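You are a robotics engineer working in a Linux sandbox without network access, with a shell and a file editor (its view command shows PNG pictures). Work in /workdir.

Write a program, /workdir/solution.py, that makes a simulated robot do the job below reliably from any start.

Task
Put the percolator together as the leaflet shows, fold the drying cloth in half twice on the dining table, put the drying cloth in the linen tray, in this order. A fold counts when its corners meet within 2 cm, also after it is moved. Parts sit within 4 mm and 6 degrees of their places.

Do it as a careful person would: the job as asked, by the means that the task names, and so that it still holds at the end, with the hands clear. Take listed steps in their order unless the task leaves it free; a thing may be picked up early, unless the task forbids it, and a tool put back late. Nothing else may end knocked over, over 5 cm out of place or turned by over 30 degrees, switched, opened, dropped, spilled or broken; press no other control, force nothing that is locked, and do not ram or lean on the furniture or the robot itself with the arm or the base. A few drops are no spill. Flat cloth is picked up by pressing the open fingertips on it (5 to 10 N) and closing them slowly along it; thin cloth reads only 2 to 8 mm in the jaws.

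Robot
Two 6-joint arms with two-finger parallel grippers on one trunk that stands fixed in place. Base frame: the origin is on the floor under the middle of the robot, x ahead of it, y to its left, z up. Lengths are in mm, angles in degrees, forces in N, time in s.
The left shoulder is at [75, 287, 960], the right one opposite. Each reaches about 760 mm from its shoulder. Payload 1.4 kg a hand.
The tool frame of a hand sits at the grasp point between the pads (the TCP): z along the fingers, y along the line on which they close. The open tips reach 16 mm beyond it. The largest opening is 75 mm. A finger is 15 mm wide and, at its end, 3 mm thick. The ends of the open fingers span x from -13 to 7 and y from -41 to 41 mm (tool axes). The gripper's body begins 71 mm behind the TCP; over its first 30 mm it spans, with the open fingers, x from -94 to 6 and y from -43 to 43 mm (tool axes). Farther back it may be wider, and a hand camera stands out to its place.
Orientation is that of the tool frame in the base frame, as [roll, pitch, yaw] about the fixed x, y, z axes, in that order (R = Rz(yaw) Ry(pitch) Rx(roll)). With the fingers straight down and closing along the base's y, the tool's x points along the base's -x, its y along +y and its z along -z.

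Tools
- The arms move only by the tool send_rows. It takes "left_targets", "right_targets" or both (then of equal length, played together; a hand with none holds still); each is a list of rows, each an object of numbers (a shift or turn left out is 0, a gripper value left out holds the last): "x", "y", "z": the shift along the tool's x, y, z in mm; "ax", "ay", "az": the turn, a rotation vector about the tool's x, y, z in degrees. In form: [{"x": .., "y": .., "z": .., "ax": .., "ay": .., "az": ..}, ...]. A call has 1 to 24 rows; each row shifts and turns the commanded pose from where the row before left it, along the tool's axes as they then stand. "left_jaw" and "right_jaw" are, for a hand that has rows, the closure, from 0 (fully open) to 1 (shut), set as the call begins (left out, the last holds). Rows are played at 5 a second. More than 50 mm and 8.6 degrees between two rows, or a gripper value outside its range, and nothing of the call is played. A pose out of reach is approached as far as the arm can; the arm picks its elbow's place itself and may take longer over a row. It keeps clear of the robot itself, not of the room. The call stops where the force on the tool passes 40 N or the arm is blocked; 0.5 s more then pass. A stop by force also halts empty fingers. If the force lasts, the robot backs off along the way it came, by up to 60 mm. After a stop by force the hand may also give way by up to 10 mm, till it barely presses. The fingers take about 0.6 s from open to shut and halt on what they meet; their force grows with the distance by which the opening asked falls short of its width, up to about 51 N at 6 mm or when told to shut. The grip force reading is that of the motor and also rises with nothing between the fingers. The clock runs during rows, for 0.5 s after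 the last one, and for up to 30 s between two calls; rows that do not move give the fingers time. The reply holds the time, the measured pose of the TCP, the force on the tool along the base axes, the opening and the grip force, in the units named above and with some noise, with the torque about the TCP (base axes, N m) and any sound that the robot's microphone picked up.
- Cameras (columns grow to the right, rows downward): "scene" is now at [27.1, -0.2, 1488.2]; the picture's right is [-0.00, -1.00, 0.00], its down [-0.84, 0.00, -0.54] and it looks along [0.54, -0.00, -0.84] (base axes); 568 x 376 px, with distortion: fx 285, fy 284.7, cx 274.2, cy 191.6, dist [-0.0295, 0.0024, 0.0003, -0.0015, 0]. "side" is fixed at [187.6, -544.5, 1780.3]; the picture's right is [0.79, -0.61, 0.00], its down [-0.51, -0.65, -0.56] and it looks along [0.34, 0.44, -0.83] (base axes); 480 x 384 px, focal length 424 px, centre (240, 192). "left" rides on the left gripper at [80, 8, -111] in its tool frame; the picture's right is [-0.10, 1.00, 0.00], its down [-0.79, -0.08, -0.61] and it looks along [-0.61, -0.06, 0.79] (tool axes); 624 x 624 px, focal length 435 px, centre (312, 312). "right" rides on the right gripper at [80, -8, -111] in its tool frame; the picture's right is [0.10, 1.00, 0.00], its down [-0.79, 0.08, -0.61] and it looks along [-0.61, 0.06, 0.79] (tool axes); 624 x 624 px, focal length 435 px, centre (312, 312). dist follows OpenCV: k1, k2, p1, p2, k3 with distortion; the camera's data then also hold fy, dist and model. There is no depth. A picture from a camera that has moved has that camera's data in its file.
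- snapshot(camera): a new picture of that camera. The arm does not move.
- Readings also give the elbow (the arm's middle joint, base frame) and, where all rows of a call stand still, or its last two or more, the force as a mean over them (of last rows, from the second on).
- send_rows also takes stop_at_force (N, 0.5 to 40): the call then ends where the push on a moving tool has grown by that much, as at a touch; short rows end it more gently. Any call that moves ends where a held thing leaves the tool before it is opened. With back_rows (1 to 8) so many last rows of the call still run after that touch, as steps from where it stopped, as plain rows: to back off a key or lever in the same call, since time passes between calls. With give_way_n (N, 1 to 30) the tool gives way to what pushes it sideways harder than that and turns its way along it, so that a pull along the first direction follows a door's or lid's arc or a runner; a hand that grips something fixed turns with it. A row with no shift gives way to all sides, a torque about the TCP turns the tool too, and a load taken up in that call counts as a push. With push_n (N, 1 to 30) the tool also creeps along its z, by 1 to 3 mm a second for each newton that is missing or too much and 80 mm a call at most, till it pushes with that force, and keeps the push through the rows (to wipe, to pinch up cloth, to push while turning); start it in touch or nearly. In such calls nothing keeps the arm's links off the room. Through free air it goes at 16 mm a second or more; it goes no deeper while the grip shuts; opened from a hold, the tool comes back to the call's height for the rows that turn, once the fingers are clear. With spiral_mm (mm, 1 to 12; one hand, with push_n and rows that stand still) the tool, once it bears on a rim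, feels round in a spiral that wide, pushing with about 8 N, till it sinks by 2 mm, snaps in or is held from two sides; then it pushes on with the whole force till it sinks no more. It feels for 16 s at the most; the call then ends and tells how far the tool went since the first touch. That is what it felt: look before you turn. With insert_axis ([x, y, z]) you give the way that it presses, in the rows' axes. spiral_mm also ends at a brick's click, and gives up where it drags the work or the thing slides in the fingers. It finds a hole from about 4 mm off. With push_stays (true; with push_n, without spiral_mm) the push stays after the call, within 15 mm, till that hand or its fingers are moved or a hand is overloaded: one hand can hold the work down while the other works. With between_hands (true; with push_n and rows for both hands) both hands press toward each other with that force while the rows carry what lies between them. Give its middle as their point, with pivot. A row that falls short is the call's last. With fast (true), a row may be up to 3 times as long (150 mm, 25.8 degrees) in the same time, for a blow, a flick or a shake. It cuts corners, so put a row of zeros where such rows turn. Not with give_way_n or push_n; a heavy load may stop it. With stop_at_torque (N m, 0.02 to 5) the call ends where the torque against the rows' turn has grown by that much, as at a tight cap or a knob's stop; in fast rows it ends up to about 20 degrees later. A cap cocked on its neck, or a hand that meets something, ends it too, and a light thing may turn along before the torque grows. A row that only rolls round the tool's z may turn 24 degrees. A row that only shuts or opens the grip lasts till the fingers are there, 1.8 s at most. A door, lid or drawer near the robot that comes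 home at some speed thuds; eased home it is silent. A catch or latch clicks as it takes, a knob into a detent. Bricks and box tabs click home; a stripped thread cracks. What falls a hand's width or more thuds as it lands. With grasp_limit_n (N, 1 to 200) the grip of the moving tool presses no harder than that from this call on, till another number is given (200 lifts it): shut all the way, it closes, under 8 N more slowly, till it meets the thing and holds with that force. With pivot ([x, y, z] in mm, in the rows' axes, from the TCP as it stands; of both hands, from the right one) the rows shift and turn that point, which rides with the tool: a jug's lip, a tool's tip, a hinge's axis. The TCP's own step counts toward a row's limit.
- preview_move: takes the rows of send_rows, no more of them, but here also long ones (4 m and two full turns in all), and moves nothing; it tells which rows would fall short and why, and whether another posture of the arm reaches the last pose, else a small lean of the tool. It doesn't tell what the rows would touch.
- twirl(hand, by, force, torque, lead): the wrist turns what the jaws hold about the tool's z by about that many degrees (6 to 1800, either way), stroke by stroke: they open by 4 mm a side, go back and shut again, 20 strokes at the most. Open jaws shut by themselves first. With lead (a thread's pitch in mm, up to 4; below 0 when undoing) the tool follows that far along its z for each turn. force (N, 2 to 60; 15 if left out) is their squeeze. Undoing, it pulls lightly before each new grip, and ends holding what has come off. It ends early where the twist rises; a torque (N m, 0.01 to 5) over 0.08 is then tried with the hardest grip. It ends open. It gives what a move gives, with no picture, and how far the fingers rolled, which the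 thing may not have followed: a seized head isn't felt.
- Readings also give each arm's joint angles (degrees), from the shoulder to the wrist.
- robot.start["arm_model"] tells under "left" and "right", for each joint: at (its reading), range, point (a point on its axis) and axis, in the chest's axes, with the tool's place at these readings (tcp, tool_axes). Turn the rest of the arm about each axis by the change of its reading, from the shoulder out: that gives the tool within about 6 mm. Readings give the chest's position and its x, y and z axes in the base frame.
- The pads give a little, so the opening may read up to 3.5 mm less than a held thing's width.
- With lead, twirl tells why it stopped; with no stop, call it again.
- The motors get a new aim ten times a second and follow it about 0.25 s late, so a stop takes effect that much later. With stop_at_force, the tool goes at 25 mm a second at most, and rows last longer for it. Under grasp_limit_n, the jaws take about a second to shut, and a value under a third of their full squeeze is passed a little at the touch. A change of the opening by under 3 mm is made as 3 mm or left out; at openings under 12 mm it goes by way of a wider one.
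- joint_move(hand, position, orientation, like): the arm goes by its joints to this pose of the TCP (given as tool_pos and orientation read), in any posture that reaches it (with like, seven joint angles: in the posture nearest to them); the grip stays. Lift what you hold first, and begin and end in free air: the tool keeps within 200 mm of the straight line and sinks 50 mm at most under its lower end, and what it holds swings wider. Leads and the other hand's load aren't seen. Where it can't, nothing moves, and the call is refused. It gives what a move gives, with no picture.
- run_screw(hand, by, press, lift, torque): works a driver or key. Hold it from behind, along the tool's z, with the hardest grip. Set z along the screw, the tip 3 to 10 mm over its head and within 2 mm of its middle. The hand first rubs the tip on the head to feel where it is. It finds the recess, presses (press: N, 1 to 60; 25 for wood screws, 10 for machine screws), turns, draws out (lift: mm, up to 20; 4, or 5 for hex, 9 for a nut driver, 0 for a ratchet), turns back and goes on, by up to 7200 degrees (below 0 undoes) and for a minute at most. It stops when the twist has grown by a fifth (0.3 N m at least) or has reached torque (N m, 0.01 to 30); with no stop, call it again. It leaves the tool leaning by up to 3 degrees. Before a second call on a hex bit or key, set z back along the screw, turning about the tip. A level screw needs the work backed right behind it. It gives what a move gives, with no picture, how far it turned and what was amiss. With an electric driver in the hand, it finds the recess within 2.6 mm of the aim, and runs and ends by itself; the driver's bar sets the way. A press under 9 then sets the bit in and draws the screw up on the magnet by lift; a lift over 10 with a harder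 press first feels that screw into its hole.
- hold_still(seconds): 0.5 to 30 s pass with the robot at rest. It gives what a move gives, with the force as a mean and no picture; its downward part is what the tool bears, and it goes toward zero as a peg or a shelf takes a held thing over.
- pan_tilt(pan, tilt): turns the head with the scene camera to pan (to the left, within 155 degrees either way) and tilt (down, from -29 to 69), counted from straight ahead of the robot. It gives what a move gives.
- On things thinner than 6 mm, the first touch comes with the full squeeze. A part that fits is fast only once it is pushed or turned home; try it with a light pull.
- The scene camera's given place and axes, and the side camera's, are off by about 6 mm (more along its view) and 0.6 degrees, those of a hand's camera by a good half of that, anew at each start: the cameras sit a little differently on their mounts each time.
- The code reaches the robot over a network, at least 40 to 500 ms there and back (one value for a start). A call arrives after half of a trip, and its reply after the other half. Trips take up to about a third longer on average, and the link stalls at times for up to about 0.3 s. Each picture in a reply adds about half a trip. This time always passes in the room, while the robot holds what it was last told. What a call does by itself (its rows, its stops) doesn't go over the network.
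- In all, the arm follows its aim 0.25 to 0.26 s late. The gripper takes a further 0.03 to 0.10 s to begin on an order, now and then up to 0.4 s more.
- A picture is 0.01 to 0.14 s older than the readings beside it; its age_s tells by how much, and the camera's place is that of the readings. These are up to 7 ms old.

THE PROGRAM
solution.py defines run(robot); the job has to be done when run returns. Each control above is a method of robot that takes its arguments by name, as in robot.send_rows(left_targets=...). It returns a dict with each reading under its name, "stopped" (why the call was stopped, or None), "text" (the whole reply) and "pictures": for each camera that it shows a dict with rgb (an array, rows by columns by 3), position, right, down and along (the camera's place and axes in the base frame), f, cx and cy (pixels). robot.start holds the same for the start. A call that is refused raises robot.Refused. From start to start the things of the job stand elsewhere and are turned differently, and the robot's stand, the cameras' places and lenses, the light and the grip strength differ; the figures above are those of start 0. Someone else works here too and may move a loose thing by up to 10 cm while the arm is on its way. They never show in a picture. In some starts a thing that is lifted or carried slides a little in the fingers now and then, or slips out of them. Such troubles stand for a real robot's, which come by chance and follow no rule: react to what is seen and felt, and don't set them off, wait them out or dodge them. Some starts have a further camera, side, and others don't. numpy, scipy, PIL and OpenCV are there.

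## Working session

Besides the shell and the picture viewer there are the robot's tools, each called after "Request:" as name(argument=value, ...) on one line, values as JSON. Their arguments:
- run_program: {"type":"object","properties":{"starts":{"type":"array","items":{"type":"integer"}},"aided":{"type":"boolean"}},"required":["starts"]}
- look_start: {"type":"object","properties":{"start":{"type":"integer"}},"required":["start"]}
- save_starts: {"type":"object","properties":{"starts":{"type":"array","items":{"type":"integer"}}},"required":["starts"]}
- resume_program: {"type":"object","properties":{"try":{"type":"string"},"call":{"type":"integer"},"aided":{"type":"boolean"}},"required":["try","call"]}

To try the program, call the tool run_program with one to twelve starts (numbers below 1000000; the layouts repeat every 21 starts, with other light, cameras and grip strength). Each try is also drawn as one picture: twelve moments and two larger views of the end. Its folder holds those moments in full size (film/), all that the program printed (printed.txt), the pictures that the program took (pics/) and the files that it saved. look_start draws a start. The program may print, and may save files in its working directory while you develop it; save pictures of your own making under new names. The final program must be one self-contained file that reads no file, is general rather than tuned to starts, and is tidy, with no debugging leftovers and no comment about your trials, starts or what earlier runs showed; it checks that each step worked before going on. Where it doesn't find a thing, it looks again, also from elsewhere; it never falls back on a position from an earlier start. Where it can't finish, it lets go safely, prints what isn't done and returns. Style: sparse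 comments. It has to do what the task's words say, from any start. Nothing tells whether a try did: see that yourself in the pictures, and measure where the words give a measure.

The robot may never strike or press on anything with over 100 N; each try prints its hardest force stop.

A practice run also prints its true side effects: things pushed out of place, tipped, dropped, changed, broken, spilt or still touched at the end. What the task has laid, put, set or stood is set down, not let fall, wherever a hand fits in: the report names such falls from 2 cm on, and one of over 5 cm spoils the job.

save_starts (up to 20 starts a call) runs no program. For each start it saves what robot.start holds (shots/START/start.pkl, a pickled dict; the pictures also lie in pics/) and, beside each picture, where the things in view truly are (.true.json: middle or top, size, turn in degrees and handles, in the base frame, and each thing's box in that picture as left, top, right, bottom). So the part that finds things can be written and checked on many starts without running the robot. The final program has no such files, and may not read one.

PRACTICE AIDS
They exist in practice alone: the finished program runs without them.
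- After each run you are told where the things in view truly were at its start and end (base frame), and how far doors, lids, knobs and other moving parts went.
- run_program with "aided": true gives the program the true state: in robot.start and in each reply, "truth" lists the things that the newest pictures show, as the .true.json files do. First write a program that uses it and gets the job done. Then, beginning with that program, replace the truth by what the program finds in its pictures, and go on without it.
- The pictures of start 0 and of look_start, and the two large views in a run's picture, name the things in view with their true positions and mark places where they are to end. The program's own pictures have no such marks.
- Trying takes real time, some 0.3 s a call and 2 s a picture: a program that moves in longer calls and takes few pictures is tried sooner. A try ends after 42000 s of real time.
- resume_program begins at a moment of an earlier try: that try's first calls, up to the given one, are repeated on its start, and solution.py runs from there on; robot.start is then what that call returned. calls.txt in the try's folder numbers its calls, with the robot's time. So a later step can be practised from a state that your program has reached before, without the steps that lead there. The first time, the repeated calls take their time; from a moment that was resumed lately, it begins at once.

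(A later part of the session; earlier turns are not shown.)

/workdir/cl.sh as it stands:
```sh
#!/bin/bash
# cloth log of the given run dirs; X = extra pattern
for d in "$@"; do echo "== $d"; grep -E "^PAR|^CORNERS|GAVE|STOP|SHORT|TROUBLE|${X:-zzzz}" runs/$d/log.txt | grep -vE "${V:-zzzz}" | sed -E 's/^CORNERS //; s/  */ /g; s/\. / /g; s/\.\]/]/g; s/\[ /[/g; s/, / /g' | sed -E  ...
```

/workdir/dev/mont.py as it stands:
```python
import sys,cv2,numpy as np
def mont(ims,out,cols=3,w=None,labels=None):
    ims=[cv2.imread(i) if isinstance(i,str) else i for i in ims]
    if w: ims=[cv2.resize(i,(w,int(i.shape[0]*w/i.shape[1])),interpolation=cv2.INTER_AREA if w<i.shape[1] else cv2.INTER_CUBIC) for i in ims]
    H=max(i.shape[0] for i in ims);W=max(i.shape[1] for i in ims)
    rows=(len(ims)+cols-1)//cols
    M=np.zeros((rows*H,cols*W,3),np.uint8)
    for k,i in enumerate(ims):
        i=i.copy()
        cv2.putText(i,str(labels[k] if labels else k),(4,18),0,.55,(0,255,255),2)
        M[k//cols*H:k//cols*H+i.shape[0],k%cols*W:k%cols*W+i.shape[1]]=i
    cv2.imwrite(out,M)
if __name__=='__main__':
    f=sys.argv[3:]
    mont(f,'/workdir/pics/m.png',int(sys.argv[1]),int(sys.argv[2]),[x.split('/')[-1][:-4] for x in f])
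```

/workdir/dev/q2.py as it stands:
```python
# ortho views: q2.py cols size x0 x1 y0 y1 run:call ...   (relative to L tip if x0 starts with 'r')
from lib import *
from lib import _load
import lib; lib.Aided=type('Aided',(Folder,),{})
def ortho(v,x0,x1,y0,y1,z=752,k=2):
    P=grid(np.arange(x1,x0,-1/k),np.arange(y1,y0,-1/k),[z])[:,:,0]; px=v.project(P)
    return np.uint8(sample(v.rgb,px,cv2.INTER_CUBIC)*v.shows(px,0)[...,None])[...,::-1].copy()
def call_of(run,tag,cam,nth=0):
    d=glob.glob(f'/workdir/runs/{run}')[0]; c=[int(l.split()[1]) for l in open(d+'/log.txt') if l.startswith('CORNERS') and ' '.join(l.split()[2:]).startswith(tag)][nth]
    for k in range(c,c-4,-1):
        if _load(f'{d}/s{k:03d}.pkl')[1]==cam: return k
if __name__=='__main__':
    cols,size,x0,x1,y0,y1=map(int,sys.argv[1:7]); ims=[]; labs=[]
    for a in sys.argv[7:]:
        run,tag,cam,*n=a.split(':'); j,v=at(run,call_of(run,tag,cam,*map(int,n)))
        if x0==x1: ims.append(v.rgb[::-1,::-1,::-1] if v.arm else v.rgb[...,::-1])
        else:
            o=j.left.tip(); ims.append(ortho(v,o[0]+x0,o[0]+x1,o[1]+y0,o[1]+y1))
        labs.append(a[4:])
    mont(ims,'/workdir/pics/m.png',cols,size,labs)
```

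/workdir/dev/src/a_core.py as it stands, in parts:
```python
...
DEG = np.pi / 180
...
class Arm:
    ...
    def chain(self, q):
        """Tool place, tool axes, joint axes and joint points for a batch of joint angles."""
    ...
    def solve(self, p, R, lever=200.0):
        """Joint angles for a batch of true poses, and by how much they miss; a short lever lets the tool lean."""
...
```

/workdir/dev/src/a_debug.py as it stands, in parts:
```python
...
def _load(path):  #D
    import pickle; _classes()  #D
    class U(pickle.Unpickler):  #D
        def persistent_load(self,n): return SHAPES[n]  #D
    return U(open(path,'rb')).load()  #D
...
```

```bash
cd /workdir; cat dev/q5.py; ./cl.sh runs/095_start13 | cut -c1-260
```

```text
# q5.py cols size run:tag:cam ... ; scene pictures are cropped round the left tip
from q2 import *
cols,size=map(int,sys.argv[1:3]); ims=[]; labs=[]
for a in sys.argv[3:]:
    run,tag,cam,*n=a.split(':'); j,v=at(run,call_of(run,tag,cam,*map(int,n)))
    if v.arm: im=v.rgb[::-1,::-1,::-1]
    else:
        P=(np.mean(j.T['cloth']['own_corners'],0)+j.left.tip())/2; c=v.project(P); h=170*v.f/norm(P-v.pose()[0])
        im=sample(v.rgb,c+grid(np.linspace(-h,h,size),np.linspace(-h,h,size))[...,::-1],cv2.INTER_CUBIC)[...,::-1].copy()
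    ims.append(im); labs.append(a[4:])
mont(ims,'/workdir/pics/m.png',cols,size,labs)
== runs/095_start13grep: runs/runs/095_start13/log.txt: No such file or directory
```

```bash
cd /workdir && grep -vE "^   t |^route|^  v" runs/095_start13/log.txt | sed -n '/^cloth/,$p' | cut -c1-250; echo; grep -vE "^   t |^route|^  v" runs/095_start16/log.txt | sed -n '/^cloth/,$p' | cut -c1-250 | head -40; ls runs/095_start13; cat dev/q2.py dev/lib.py
```

```text
cloth 443.80560302734375 -81.8431396484375 406.1712646484375 274.9156494140625 0.76 [438.12 -86.48  -0.04]
KEEP flat call 26
  cloth left 1.0 [437.68 -86.39] -2.15
pinch left 156.0 -5.0 0.0 43.21 4.0
  cloth left 1.0 [438.51 -85.75] -2.26
pinch right 156.0 0.0 -10.0 18.67 5.0
  cloth right 0.99 [438.45 -85.56] -2.41
  cloth left 1.0 [439.24 -85.34] -2.43
  cloth right 1.0 [439.34 -85.1 ] -2.43
pressed [ 1.61 -2.02 -1.97] 10.0 tilt -0.3 [3.08 0.23 2.36] 10.1 tilt -0.5
pinched [ 8.41 -9.69 -1.71] 2.1 [ 3.29 -2.47  2.09] 0.0
CORNERS 51 pinched spread 472 O [ 571. -290.    1.] rel [[-241, -6, 0], [-1, 400, 0], [-236, 396, 0]] 43 [-235, -4, 0] L [454.  63.  -2.] 2.1 R [ 435. -243.    2.] 0.0
leaflet [ 654. -105.  750.] 2 0.88
tray [472. 277. 750.] -6 0.77
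tray fit {'tray': 0.58579737} [471.68 272.23  -0.1 ] [467.0, 276.0, 0.0] tilt 0
cloth 450.3165588378906 -88.64566040039062 267.4828796386719 404.3359069824219 0.52 [442.96 -93.68  -0.02]
KEEP flat call 57
  cloth left 1.0 [442.42 -92.74] -1.24
pinch left 156.0 -5.0 0.0 44.58 4.0
  cloth left 0.72 [442.46 -92.74] -1.29
pinch right 156.0 0.0 -10.0 11.69 6.56
  cloth right 0.56 [442.39 -92.32] -1.39
  cloth left 0.73 [442.38 -92.36] -1.41
  cloth right 0.7 [442.24 -91.88] -1.47
pressed [ 0.98 -2.36 -0.67] 11.2 tilt 0.1 [ 2.6  -0.28  3.24] 11.7 tilt -0.6
pinched [ 3.65 -8.3  -0.65] 2.3 [ 2.84 -3.83  2.84] 2.1
CORNERS 78 pinched spread 461 O [ 558. -295.    1.] rel [[-236, 3, 0], [-6, 402, 0], [-207, 403, 0]] 43 [-201, 1, 0] L [449.  57.  -1.] 2.3 R [ 441. -251.    3.] 2.1
CORNERS 88 strip spread 403 O [ 475. -246.    3.] rel [[-4, -6, -2], [-18, 397, 0], [-23, 391, -2]] 43 [-5, -6, -2] L [352.  99.   4.] 2.3 R [ 252. -459.  232.] 19.0
flap [ 450.42 -134.44  750.  ] 4.0 0.9
CORNERS 94 turned spread 162 O [ 448. -139.    3.] rel [[-5, -5, -2], [-43, 114, 101], [3, 117, 97]] 43 [46, 3, -4] L [436.  60. 181.] 2.1 R [ 252. -459.  232.] 19.0
lying [ 449.2  -137.18  750.  ] 93.34 hang [ -8.03 -83.6  -78.69]
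KEEP turned call 94
CORNERS 103 held spread 196 O [ 448. -138.    3.] rel [[-4, -5, -2], [-38, 120, 139], [-32, 134, 133]] 43 [6, 14, -6] L [346.  44. 155.] 2.3 R [424.  19. 124.] 2.6
held [ 6.5  0.  -2. ] 2.6 [  2.36   3.45 -43.87] [  2.29   1.68 -27.59]
CORNERS 113 left off spread 49 O [ 460. -150.    4.] rel [[-5, -5, -3], [-33, -19, 31], [-26, -6, 23]] 43 [7, 13, -8] L [369.   8. 152.] 74.9 R [ 443. -132.   14.] 2.6
SHORT right hand out of reach, approached as far as the arm can: row 5 (row 5: joint 6 at its end (1 is at the shoulder); short by 9.0 mm and 1.0 degrees)
KEEP folded call 117
flap [ 446.2  -188.18  750.  ] -8.66 0.86
CORNERS 118 folded spread 34 O [ 449. -170.    3.] rel [[-5, -4, -2], [-23, -25, -2], [-9, -10, 2]] 43 [14, 15, 4] L [370.   8. 152.] 74.9 R [ 409. -152.   88.] 12.2
length 200.66 82.37
scoop pitch 60
CORNERS 128 scooped spread 33 O [ 461. -161.    3.] rel [[-5, -4, -2], [-21, -26, -2], [-8, -10, 2]] 43 [13, 16, 4] L [435. -36.  26.] 55.1 R [ 425. -137.    9.] 0.5
  at [2.15 0.67 1.97] [ 1.8 -0.4  0.3] [-29.42  47.02   8.68] [-2.6 -1.8  7.4]
CORNERS 134 gripped spread 34 O [ 461. -160.    3.] rel [[-5, -5, -2], [-21, -27, -2], [-8, -11, 2]] 43 [13, 16, 4] L [433. -24.  23.] 4.4 R [ 425. -136.    9.] 0.3
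CORNERS 140 hang spread 51 O [ 478. -106.   88.] rel [[2, 13, -12], [-8, -19, -7], [-7, -18, 27]] 43 [1, 1, 34] L [ 419. -112.  256.] 4.2 R [ 192. -521.  254.] 0.3
CORNERS 150 RESULT spread 35 O [577. 322.   8.] rel [[-14, 19, 0], [9, -7, 0], [-14, 5, 5]] 43 [-23, 12, 5] L [422. 279. 160.] 74.9 R [ 192. -522.  255.] 0.3
in tray [94.43 62.29  9.25] 792.0

cloth 505.3013916015625 -34.417816162109375 276.366455078125 394.2223205566406 0.82 [503.68 -42.21   0.09]
KEEP flat call 27
  cloth left 1.0 [503.13 -41.76] 5.29
pinch left 156.0 0.0 0.0 34.37 0.0
  cloth left 1.0 [502.94 -41.11] 5.21
pinch right 148.0 0.0 -10.0 12.38 7.4
  cloth right 0.86 [502.88 -39.24] 5.11
  cloth left 1.0 [502.61 -38.69] 5.14
  cloth right 0.94 [502.53 -36.33] 5.17
pressed [ 3.17 -1.67 -3.42] 10.9 tilt -0.3 [ 3.68 -0.01  1.05] 9.1 tilt -1.0
pinched [10.27 -7.55 -3.1 ] 2.1 [ 1.68 -3.79  0.15] 0.0
CORNERS 50 pinched spread 474 O [ 663. -223.    2.] rel [[-250, -36, -1], [-53, 395, -1], [-285, 364, -1]] 43 [-232, -31, 0] L [498. 111.  -3.] 2.1 R [ 518. -187.    0.] 0.0
leaflet [678. -39. 750.] 2 0.91
tray [511. 304. 750.] -2 0.79
tray fit {'tray': 0.6330943} [505.2  301.8   -0.03] [510.0, 322.0, 0.0] tilt 0
cloth 507.82171630859375 -33.50538635253906 273.6747741699219 391.33270263671875 0.49 [507.82 -33.51   0.12]
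KEEP flat call 56
  cloth left 0.97 [505.35 -35.7 ] 7.21
pinch left 156.0 0.0 0.0 30.08 0.0
  cloth left 0.76 [505.67 -37.35] 7.23
pinch right 156.0 0.0 -10.0 14.48 5.0
  cloth right 0.77 [506.32 -35.48] 7.16
  cloth left 0.73 [506.06 -35.95] 7.21
  cloth right 0.88 [505.98 -34.78] 7.15
pressed [ 1.69 -1.47 -1.52] 9.9 tilt -0.3 [ 0.78 -2.2   1.11] 11.8 tilt -0.6
pinched [ 5.94 -5.93 -1.9 ] 2.1 [ 4.3  -3.69  0.79] 2.1
CORNERS 78 pinched spread 471 O [ 653. -219.    1.] rel [[-233, -34, 0], [-46, 398, 0], [-279, 366, 0]] 43 [-233, -32, 0] L [491. 113.  -2.] 2.1 R [ 530. -192.    1.] 2.1
CORNERS 88 strip spread 405 O [ 503. -191.    3.] rel [[-1, -5, -2], [-3, 400, 0], [-8, 395, -2]] 43 [-5, -5, -2] L [379. 159.  10.] 2.1 R [ 255. -395.  235.] 19.1
flap [471.58 -80.36 750.  ] -4.0 0.88
CORNERS 94 turned spread 150 O [471. -82.   3.] rel [[-2, -5, -2], [-12, 123, 76], [-7, 116, 76]] 43 [5, -7, 0] L [464. 120. 182.] 2.1 R [ 255. -395.  235.] 19.1
lying [470.75 -83.19 750.  ] 85.76 hang [  -1.85  -81.9  -102.92]
KEEP turned call 94
CORNERS 106 held spread 195 O [471. -79.   3.] rel [[-2, -8, -2], [10, 127, 124], [8, 128, 137]] 43 [-2, 1, 13] L [396. 104. 159.] 2.1 R [466.  74. 124.] 2.5
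held [ 30.   0. -23.] 2.5 [ 24.05  11.42 -14.08] [ 24.79  -0.03 -20.58]
CORNERS 116 left off spread 29 O [471. -79.   3.] rel [[-2, -8, -2], [-6, 7, 14], [-5, 4, 24]] 43 [1, -3, 10] L [414.  71. 151.] 75.0 R [450. -50.  15.] 2.5
KEEP folded call 120
flap [ 458.75 -104.19  750.  ] -12.24 0.94
CORNERS 121 folded spread 14 O [ 453. -107.    3.] rel [[-3, -7, -2], [-1, 7, 1], [-1, 1, 3]] 43 [0, -6, 2] L [414.  71. 151.] 75.0 R [428. -91.  89.] 12.6
length 186.98 77.35
scoop pitch 60
calls.txt
film
film.png
k117_folded.pkl
k26_flat.pkl
k57_flat.pkl
k94_turned.pkl
log.txt
pics
printed.txt
s003.pkl
s005.pkl
s007.pkl
s009.pkl
s011.pkl
s013.pkl
s014.pkl
s016.pkl
s018.pkl
s020.pkl
s022.pkl
s024.pkl
s026.pkl
s029.pkl
s031.pkl
s034.pkl
s036.pkl
s037.pkl
s050.pkl
s051.pkl
s057.pkl
s060.pkl
s062.pkl
s065.pkl
s067.pkl
s068.pkl
s077.pkl
s078.pkl
s088.pkl
s094.pkl
s103.pkl
s113.pkl
s118.pkl
s128.pkl
s134.pkl
s140.pkl
s150.pkl
solution.py
v014.jpg
v016.jpg
v018.jpg
v020.jpg
v022.jpg
v024.jpg
v029.jpg
v031.jpg
v034.jpg
v036.jpg
v037.jpg
v060.jpg
v062.jpg
v065.jpg
v067.jpg
v068.jpg
v094.jpg
v118.jpg
# ortho views: q2.py cols size x0 x1 y0 y1 run:call ...   (relative to L tip if x0 starts with 'r')
from lib import *
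from lib import _load
import lib; lib.Aided=type('Aided',(Folder,),{})
def ortho(v,x0,x1,y0,y1,z=752,k=2):
    P=grid(np.arange(x1,x0,-1/k),np.arange(y1,y0,-1/k),[z])[:,:,0]; px=v.project(P)
    return np.uint8(sample(v.rgb,px,cv2.INTER_CUBIC)*v.shows(px,0)[...,None])[...,::-1].copy()
def call_of(run,tag,cam,nth=0):
    d=glob.glob(f'/workdir/runs/{run}')[0]; c=[int(l.split()[1]) for l in open(d+'/log.txt') if l.startswith('CORNERS') and ' '.join(l.split()[2:]).startswith(tag)][nth]
    for k in range(c,c-4,-1):
        if _load(f'{d}/s{k:03d}.pkl')[1]==cam: return k
if __name__=='__main__':
    cols,size,x0,x1,y0,y1=map(int,sys.argv[1:7]); ims=[]; labs=[]
    for a in sys.argv[7:]:
        run,tag,cam,*n=a.split(':'); j,v=at(run,call_of(run,tag,cam,*map(int,n)))
        if x0==x1: ims.append(v.rgb[::-1,::-1,::-1] if v.arm else v.rgb[...,::-1])
        else:
            o=j.left.tip(); ims.append(ortho(v,o[0]+x0,o[0]+x1,o[1]+y0,o[1]+y1))
        labs.append(a[4:])
    mont(ims,'/workdir/pics/m.png',cols,size,labs)
import glob,pickle,json,sys,time
for _f in sorted(glob.glob('/workdir/dev/src/[a-y]_*.py')): exec(compile(open(_f).read(),_f,'exec'))
sys.path.insert(0,'/workdir/dev')
from mont import mont
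np.set_printoptions(suppress=True,precision=2,linewidth=170)
NAMES={'coffee pot':'pot','pump stem':'stem','copper spring':'spring','coffee filter cup':'cup','spreader plate':'plate','coffee pot lid':'lid','amber knob':'knob'}
def things(st):
    T={}
    for f in glob.glob(f'/workdir/shots/{st}/pics/*.true.json'):
        for t in json.load(open(f))['things']: T[NAMES.get(t['name'],t['name'])]=t
    return T
def start(st): return pickle.load(open(f'/workdir/shots/{st}/start.pkl','rb'))
def draw(view,bodies,covers,k=1):
    im=cv2.resize(view.rgb[...,::-1],None,fx=k,fy=k,interpolation=cv2.INTER_CUBIC)
    for b in bodies:
        o=Outline(view,b,covers if b.name!='fingers' else [])
        if len(o.points):
            for x in o.projected()[0]: cv2.circle(im,tuple(np.int32(((x+.5)*k-.5)*16)),10,(0,0,255),-1,shift=4)
    return im
def at(run,call,cls=None):
    """state just before a snapshot was processed, and its view"""
    d=glob.glob(f'/workdir/runs/{run}')[0]; st,cam,pic,T=_load(f'{d}/s{call:03d}.pkl'); cls=cls or globals().get('Job') or globals().get('Folder') or Assembler; j=cls.__new__(cls); vars(j).update(st)
    for f in j.fingers.values(): f.__init__(f.arm)
    S=sorted(glob.glob(d+'/s[0-9]*.pkl')); P=[p for p in sorted(glob.glob(d+'/pics/*.png')) if '/000_' not in p][-len(S):]
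    pic['rgb']=cv2.imread(P[S.index(f'{d}/s{call:03d}.pkl')])[...,::-1]; j.T=T
    return j,View(pic,cam,j.belief,j.arms.get(cam))
```

```bash
cd /workdir/dev && python3 q5.py 4 450 095_start13:pinched:right:0 095_start13:pinched:right:1 095_start16:pinched:right:0 095_start16:pinched:right:1 095_start13:pinched:left:0 095_start13:pinched:left:1 095_start11:pinched:right:0 095_start37:pinched:right:0; cd ..; grep -hE "^pinch|^pressed" runs/09[345]_*/log.txt | cut -c1-150
```

```text
pinch left 156.0 0.0 0.0 50.0 0.0
pinch right 156.0 0.0 0.0 20.65 0.0
pressed [ 1.62  0.29 -1.44] 5.5 [3.03 0.75 0.52] 5.8
pinched [ 5.64 -2.11 -1.3 ] 2.0 [4.01 0.64 0.01] 0.0
pinch left 156.0 0.0 -5.0 39.03 2.5
pinch right 156.0 0.0 -5.0 19.57 2.5
pressed [ 3.1  -3.79 -1.23] 9.5 [1.84 0.43 0.09] 8.7
pinched [ 9.64 -8.89 -0.77] 2.1 [ 3.57 -1.52  0.05] 2.1
pinch left 156.0 0.0 0.0 50.0 0.0
pinch right 156.0 0.0 -5.0 11.56 4.7
pressed [ 2.31 -0.24 -0.7 ] 10.5 [ 1.18  0.74 -0.34] 7.4
pinched [ 5.92 -3.13 -0.98] 2.0 [ 2.03 -0.85 -0.42] 2.0
pinch left 156.0 -5.0 0.0 43.2 4.0
pinch right 156.0 0.0 -10.0 18.87 5.0
pressed [ 0.8  -0.36 -1.81] 5.6 [ 1.35 -0.79  1.86] 8.6
pinched [ 3.97 -4.53 -1.87] 2.1 [ 2.74 -3.34  1.7 ] 2.1
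pinch left 156.0 0.0 0.0 34.37 0.0
pinch right 148.0 0.0 -10.0 12.38 7.4
pressed [ 2.76 -0.59 -2.28] 5.4 [0.51 0.26 1.37] 6.4
pinched [ 4.16 -3.03 -2.3 ] 2.1 [-1.87 -2.46  1.24] 0.0
pinch left 156.0 0.0 0.0 49.59 0.0
pinch right 156.0 0.0 0.0 32.2 0.0
pressed [ 2.26 -0.41 -1.28] 10.6 [0.73 1.   0.62] 10.2
pinched [ 5.08 -5.1  -1.41] 2.1 [1.93 0.11 0.23] 2.1
pinch left 156.0 0.0 0.0 50.0 0.0
pinch right 156.0 0.0 0.0 20.67 0.0
pressed [ 0.74 -1.39 -1.13] 6.9 tilt -0.3 [ 0.36 -0.13  0.25] 6.3 tilt -0.1
pinched [ 4.51 -3.34 -1.27] 2.0 [ 2.25 -0.54 -0.24] 2.0
pinch left 156.0 0.0 -5.0 38.99 2.5
pinch right 156.0 0.0 -5.0 19.42 2.5
pressed [ 3.01 -1.82 -0.93] 7.9 tilt -0.3 [3.28 1.48 0.12] 9.4 tilt -0.5
pinched [ 7.87 -6.19 -0.96] 2.1 [ 2.61 -0.63 -0.22] 2.1
pinch left 156.0 -5.0 0.0 43.21 4.0
pinch right 156.0 0.0 -10.0 18.67 5.0
pressed [ 1.61 -2.02 -1.97] 10.0 tilt -0.3 [3.08 0.23 2.36] 10.1 tilt -0.5
pinched [ 8.41 -9.69 -1.71] 2.1 [ 3.29 -2.47  2.09] 0.0
pinch left 156.0 -5.0 0.0 44.58 4.0
pinch right 156.0 0.0 -10.0 11.69 6.56
pressed [ 0.98 -2.36 -0.67] 11.2 tilt 0.1 [ 2.6  -0.28  3.24] 11.7 tilt -0.6
pinched [ 3.65 -8.3  -0.65] 2.3 [ 2.84 -3.83  2.84] 2.1
pinch left 156.0 0.0 0.0 34.37 0.0
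pinch right 148.0 0.0 -10.0 12.38 7.4
pressed [ 3.17 -1.67 -3.42] 10.9 tilt -0.3 [ 3.68 -0.01  1.05] 9.1 tilt -1.0
pinched [10.27 -7.55 -3.1 ] 2.1 [ 1.68 -3.79  0.15] 0.0
pinch left 156.0 0.0 0.0 30.08 0.0
pinch right 156.0 0.0 -10.0 14.48 5.0
pressed [ 1.69 -1.47 -1.52] 9.9 tilt -0.3 [ 0.78 -2.2   1.11] 11.8 tilt -0.6
pinched [ 5.94 -5.93 -1.9 ] 2.1 [ 4.3  -3.69  0.79] 2.1
pinch left 156.0 0.0 -5.0 37.15 2.5
pinch right 148.0 0.0 0.0 15.08 2.4
pressed [ 2.35 -2.98 -2.13] 11.5 tilt -0.3 [-0.2   0.22 -0.16] 10.6 tilt -0.1
pinched [ 8.27 -9.54 -1.48] 2.0 [ 3.76 -0.36 -0.28] 2.0
pinch left 156.0 -5.0 0.0 44.24 4.0
pinch right 156.0 0.0 -10.0 20.22 5.0
pressed [ 1.38 -1.36 -1.48] 10.4 tilt -0.4 [ 1.34 -0.23  2.17] 9.9 tilt -0.3
pinched [ 4.06 -6.96 -1.6 ] 2.1 [ 2.19 -3.22  2.06] 2.1
pinch left 156.0 0.0 0.0 35.33 0.0
pinch right 156.0 0.0 -10.0 16.43 5.0
pressed [ 3.45 -1.57 -2.9 ] 9.2 tilt -0.4 [ 1.34 -0.07  0.64] 9.9 tilt -0.4
pinched [ 6.47 -6.35 -2.84] 2.0 [ 3.68 -3.6  -0.1 ] 2.0
```

View /workdir/pics/m.png

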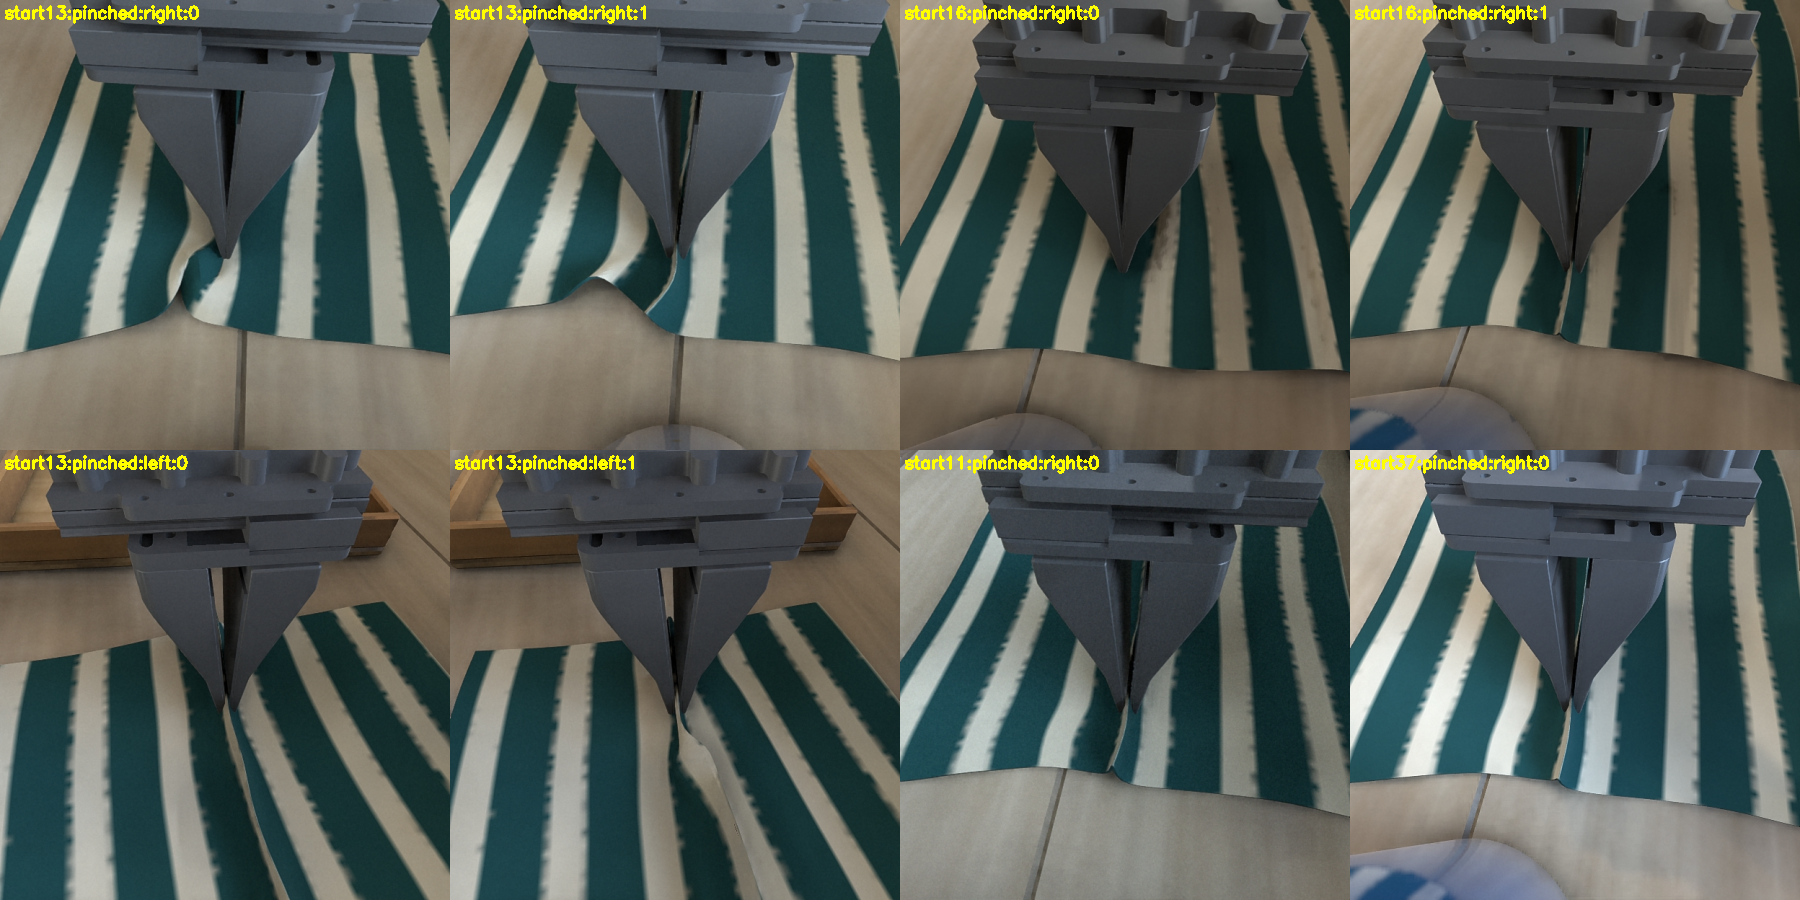

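```bash
cd /workdir/dev && cat > q7.py <<'EOF'
from q2 import *
for d in sorted(glob.glob('/workdir/runs/09[345]_*')):
    run=d.split('/')[-1]
    for n in (0,1):
        try: c=call_of(run,'pinched','right',n)
        except Exception: continue
        st,cam,pic,T=_load(f'{d}/s{c:03d}.pkl')
        for a in st['arms'].values():
            a.belief.mean[:]=0
            qc=a.solve(*a.aim)[0]; p,R,axes,pts=a.chain(a.q)
            J=np.cross(axes,p+16*R[:,2]-pts)/1000
            print(run[2:],a.side[0],a.width,'dq',((qc-a.q)/DEG),'tau',-(J@a.force),'F',a.force,'tilt',round(R[2,1]/DEG-a.aim[1][2,1]/DEG,1))
EOF
python3 q7.py
```

```text
Traceback (most recent call last):
  File "/workdir/dev/q7.py", line 7, in <module>
    st,cam,pic,T=_load(f'{d}/s{c:03d}.pkl')
                 ^^^^^
NameError: name '_load' is not defined. Did you mean: 'float'?
```

```bash
cd /workdir/dev && sed -i '1a from lib import _load' q7.py && python3 q7.py | sed 's/  */ /g'
```

```text
4_start0 l 2.0 dq [ 0.05 1.87 0.56 -1.07 1.08 0.1 ] tau [ 0.23 1.94 0.38 -0.58 0.13 0.1 ] F [-2.3 1.1 5.7] tilt -1.2
4_start0 r 2.0 dq [-0.14 1.8 0.98 -2.17 -0.93 -0.07] tau [ 0.17 2.69 0.99 -0.46 -0.32 -0.03] F [-1.1 -0.9 6.8] tilt -1.0
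5_start11 l 2.1 dq [ 0.1 1.67 0.53 -0.69 1.8 0.19] tau [-0.28 1.83 0.69 -0.12 0.48 0.06] F [-1.4 -0.1 6. ] tilt -0.7
5_start11 r 2.1 dq [-0.4 2.11 0.81 -3.29 -1.52 -0.37] tau [-0.05 2.79 0.92 -0.63 -0.49 -0.06] F [-1.5 -0.4 8.9] tilt -0.3
5_start13 l 2.1 dq [ 0.01 2.38 1.44 -1.41 1.94 0.28] tau [-0.02 3.13 1.19 -0.33 0.39 0.08] F [-1.6 0.9 8.1] tilt -1.6
5_start13 r 0.0 dq [-0.36 1.97 1.07 -3.37 -1.9 -0.29] tau [-0.6 3.1 1.11 -0.67 -0.39 -0.08] F [-1.6 1.4 9.7] tilt -0.6
5_start13 l 2.3 dq [ 0.1 2.89 1.1 -2.4 1.95 0.64] tau [ 0.05 4.31 1.85 -0.29 0.5 0.08] F [-1.4 1. 10.8] tilt -0.7
5_start13 r 2.1 dq [-0.41 2.59 0.77 -3.33 -2.42 -0.22] tau [-0.12 3.29 0.99 -0.85 -0.68 -0.08] F [-1.9 0.1 10.6] tilt -1.0
5_start16 l 2.1 dq [ 0.14 2.38 1.11 -1.04 1.78 0.37] tau [-0.09 3.51 1.61 -0.07 0.4 0.04] F [-1.2 0.3 8.3] tilt -1.7
5_start16 r 0.0 dq [-0.27 2.98 0.74 -4.17 -2.57 -0.29] tau [-0.38 3.91 1.41 -0.75 -0.56 -0.09] F [-2.1 0.3 9.7] tilt -0.5
5_start16 l 2.1 dq [ 0.19 3.02 0.88 -2.06 1.79 0.48] tau [ 0.33 3.77 1.52 -0.26 0.26 0.06] F [-1.7 1.5 9.4] tilt -1.0
5_start16 r 2.1 dq [-0.4 3.18 1.44 -4.08 -3.11 -0.39] tau [-0.62 4.53 1.66 -0.8 -0.59 -0.1 ] F [-2.6 0.7 11. ] tilt -1.5
5_start32 l 2.0 dq [ 0.08 1.97 0.89 -0.54 2.44 0.08] tau [-0.03 2.77 1.01 -0.2 0.55 0.07] F [-1.9 0.9 9. ] tilt -1.2
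5_start32 r 2.0 dq [-0.05 2.62 0.89 -2.73 -1.37 -0.17] tau [-0.13 3.64 1.64 -0.37 -0.45 -0.03] F [-0.9 0. 10.7] tilt -1.3
5_start34 l 2.1 dq [ 0.09 2.96 0.39 -1.83 1.77 0.33] tau [ 0.32 4.08 1.84 -0.19 0.36 0.05] F [-0.8 1.3 10.1] tilt -0.8
5_start34 r 2.1 dq [-0.41 2.37 1.15 -3.6 -1.98 -0.2 ] tau [-0.61 3.29 1.32 -0.58 -0.43 -0.06] F [-1.2 1.5 10. ] tilt -0.8
5_start37 l 2.0 dq [ 0.06 2.32 0.94 -1.8 1.45 0.23] tau [-0.14 3.73 1.53 -0.26 0.42 0.07] F [-1.9 0.5 9.2] tilt -0.9
5_start37 r 2.0 dq [-0.53 2.68 1.66 -3.96 -2.38 -0.36] tau [-0.52 4.19 1.73 -0.55 -0.54 -0.06] F [-1.4 0.8 9.9] tilt -1.2
```

```bash
cd /workdir && grep -vE "^   t |^route" runs/098_start32/log.txt | cut -c1-200; ls runs/098_start32/pics; cd dev; python3 - <<'EOF'
from lib import *
fs=sorted(glob.glob('/workdir/runs/098_start32/pics/*.png'))
ims=[cv2.imread(f) for f in fs]
ims=[(im[:, :376] if 'scene' in f else im[::-1,::-1]) for f,im in zip(fs,ims)]
mont(ims[-10:],'/workdir/pics/m.png',5,376,[f.split('/')[-1] for f in fs][-10:])
EOF
```

```text
FROM /workdir/runs/095_start32/k82_folded.pkl
PAR 32 {'b': 35, 'pb': 40, 'd': 42, 'path': [[None, None, 70, None, 55], [None, -110, 100, None, 50], [30, -50, 85, -75, 45], [20, 0, 55, -60, 45], [-15, 35, 45, -35, 45], [-60, 50, 25, -5, 45]]}
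flap [ 438.4  -106.43  750.  ] -2.35 0.9
  v83 left cloth:0.98
CORNERS 83 folded spread 11 O [ 435. -109.    3.] rel [[-3, -9, -2], [-5, 1, 1], [-2, -7, 3]] 43 [3, -8, 2] L [372.  44. 150.] 74.5 R [ 393. -118.   87.] 12.5
length 186.09 86.31
scoop pitch 60
CORNERS 93 scooped spread 12 O [ 446. -100.    3.] rel [[-3, -10, -2], [-5, 1, 1], [-2, -7, 2]] 43 [3, -8, 1] L [416.  25.  26.] 54.5 R [409. -59.   7.] 0.0
  at [4.95 0.52 1.76] [0.8 1.2 1.3] [-31.03  47.02   7.14] [-2.  -1.1  4.7]
CORNERS 99 gripped spread 12 O [447. -99.   3.] rel [[-3, -10, -2], [-5, 1, 2], [1, -3, 3]] 43 [6, -4, 1] L [410.  36.  23.] 4.8 R [409. -58.   7.] 0.0
start -25.97 -324.89 -0.68
CORNERS 103 at -26 -325 70 spread 16 O [453. -76.   3.] rel [[-2, -13, -2], [-3, 3, 1], [1, 1, 3]] 43 [4, -2, 2] L [407.  34.  66.] 4.8 R [ 192. -520.  253.] 0.0
   tail [  17.25 -438.84    3.5 ] tip [ -28.92 -326.67   65.71]
CORNERS 105 at -26 -110 100 spread 16 O [470. 180.   2.] rel [[1, -14, -1], [-3, 1, 2], [-1, 0, 4]] 43 [2, -1, 2] L [410. 248.  99.] 4.8 R [ 192. -520.  253.] 0.0
   tail [  31.46 -183.65    3.25] tip [ -28.04 -112.34   99.4 ]
CORNERS 107 at 30 -50 85 spread 17 O [536. 218.   2.] rel [[0, -14, -1], [-3, 2, 4], [0, 0, 5]] 43 [3, -2, 1] L [468. 309.  86.] 4.8 R [ 192. -520.  253.] 0.0
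   tail [  96.99 -144.61    4.  ] tip [ 28.5  -50.62  86.2 ]
CORNERS 109 at 20 0 55 spread 18 O [550. 264.  33.] rel [[3, -15, -2], [-2, 2, 1], [1, 1, 3]] 43 [3, -1, 2] L [457. 359.  52.] 4.8 R [ 192. -520.  253.] 0.0
   tail [111.7  -98.43  33.5 ] tip [17.59 -1.28 52.28]
CORNERS 111 at -15 35 45 spread 17 O [545. 340.  10.] rel [[8, -12, -2], [-3, 1, 1], [1, 1, 3]] 43 [4, 0, 2] L [425. 393.  42.] 4.5 R [ 192. -520.  253.] 0.0
   tail [106.78 -21.99  10.5 ] tip [-15.17  32.6   42.46]
CORNERS 113 at -60 50 25 spread 17 O [513. 422.  10.] rel [[13, -5, -2], [-3, 0, 1], [1, 2, 3]] 43 [4, 2, 2] L [384. 409.  27.] 4.5 R [ 192. -520.  253.] 0.0
   tail [75.04 61.39 10.5 ] tip [-56.25  47.87  27.03]
CORNERS 119 RESULT spread 17 O [512. 422.  10.] rel [[14, -6, -2], [-2, 0, 1], [2, 2, 3]] 43 [4, 2, 2] L [388. 360. 160.] 75.0 R [ 192. -520.  253.] 0.0
in tray [74.79 61.14 10.5 ] 780.0
106_left.json
106_left.png
118_left.json
118_left.png
125_left.json
125_left.png
130_scene.json
130_scene.png
132_scene.json
132_scene.png
134_scene.json
134_scene.png
136_scene.json
136_scene.png
138_scene.json
138_scene.png
140_scene.json
140_scene.png
147_left.json
147_left.png
```

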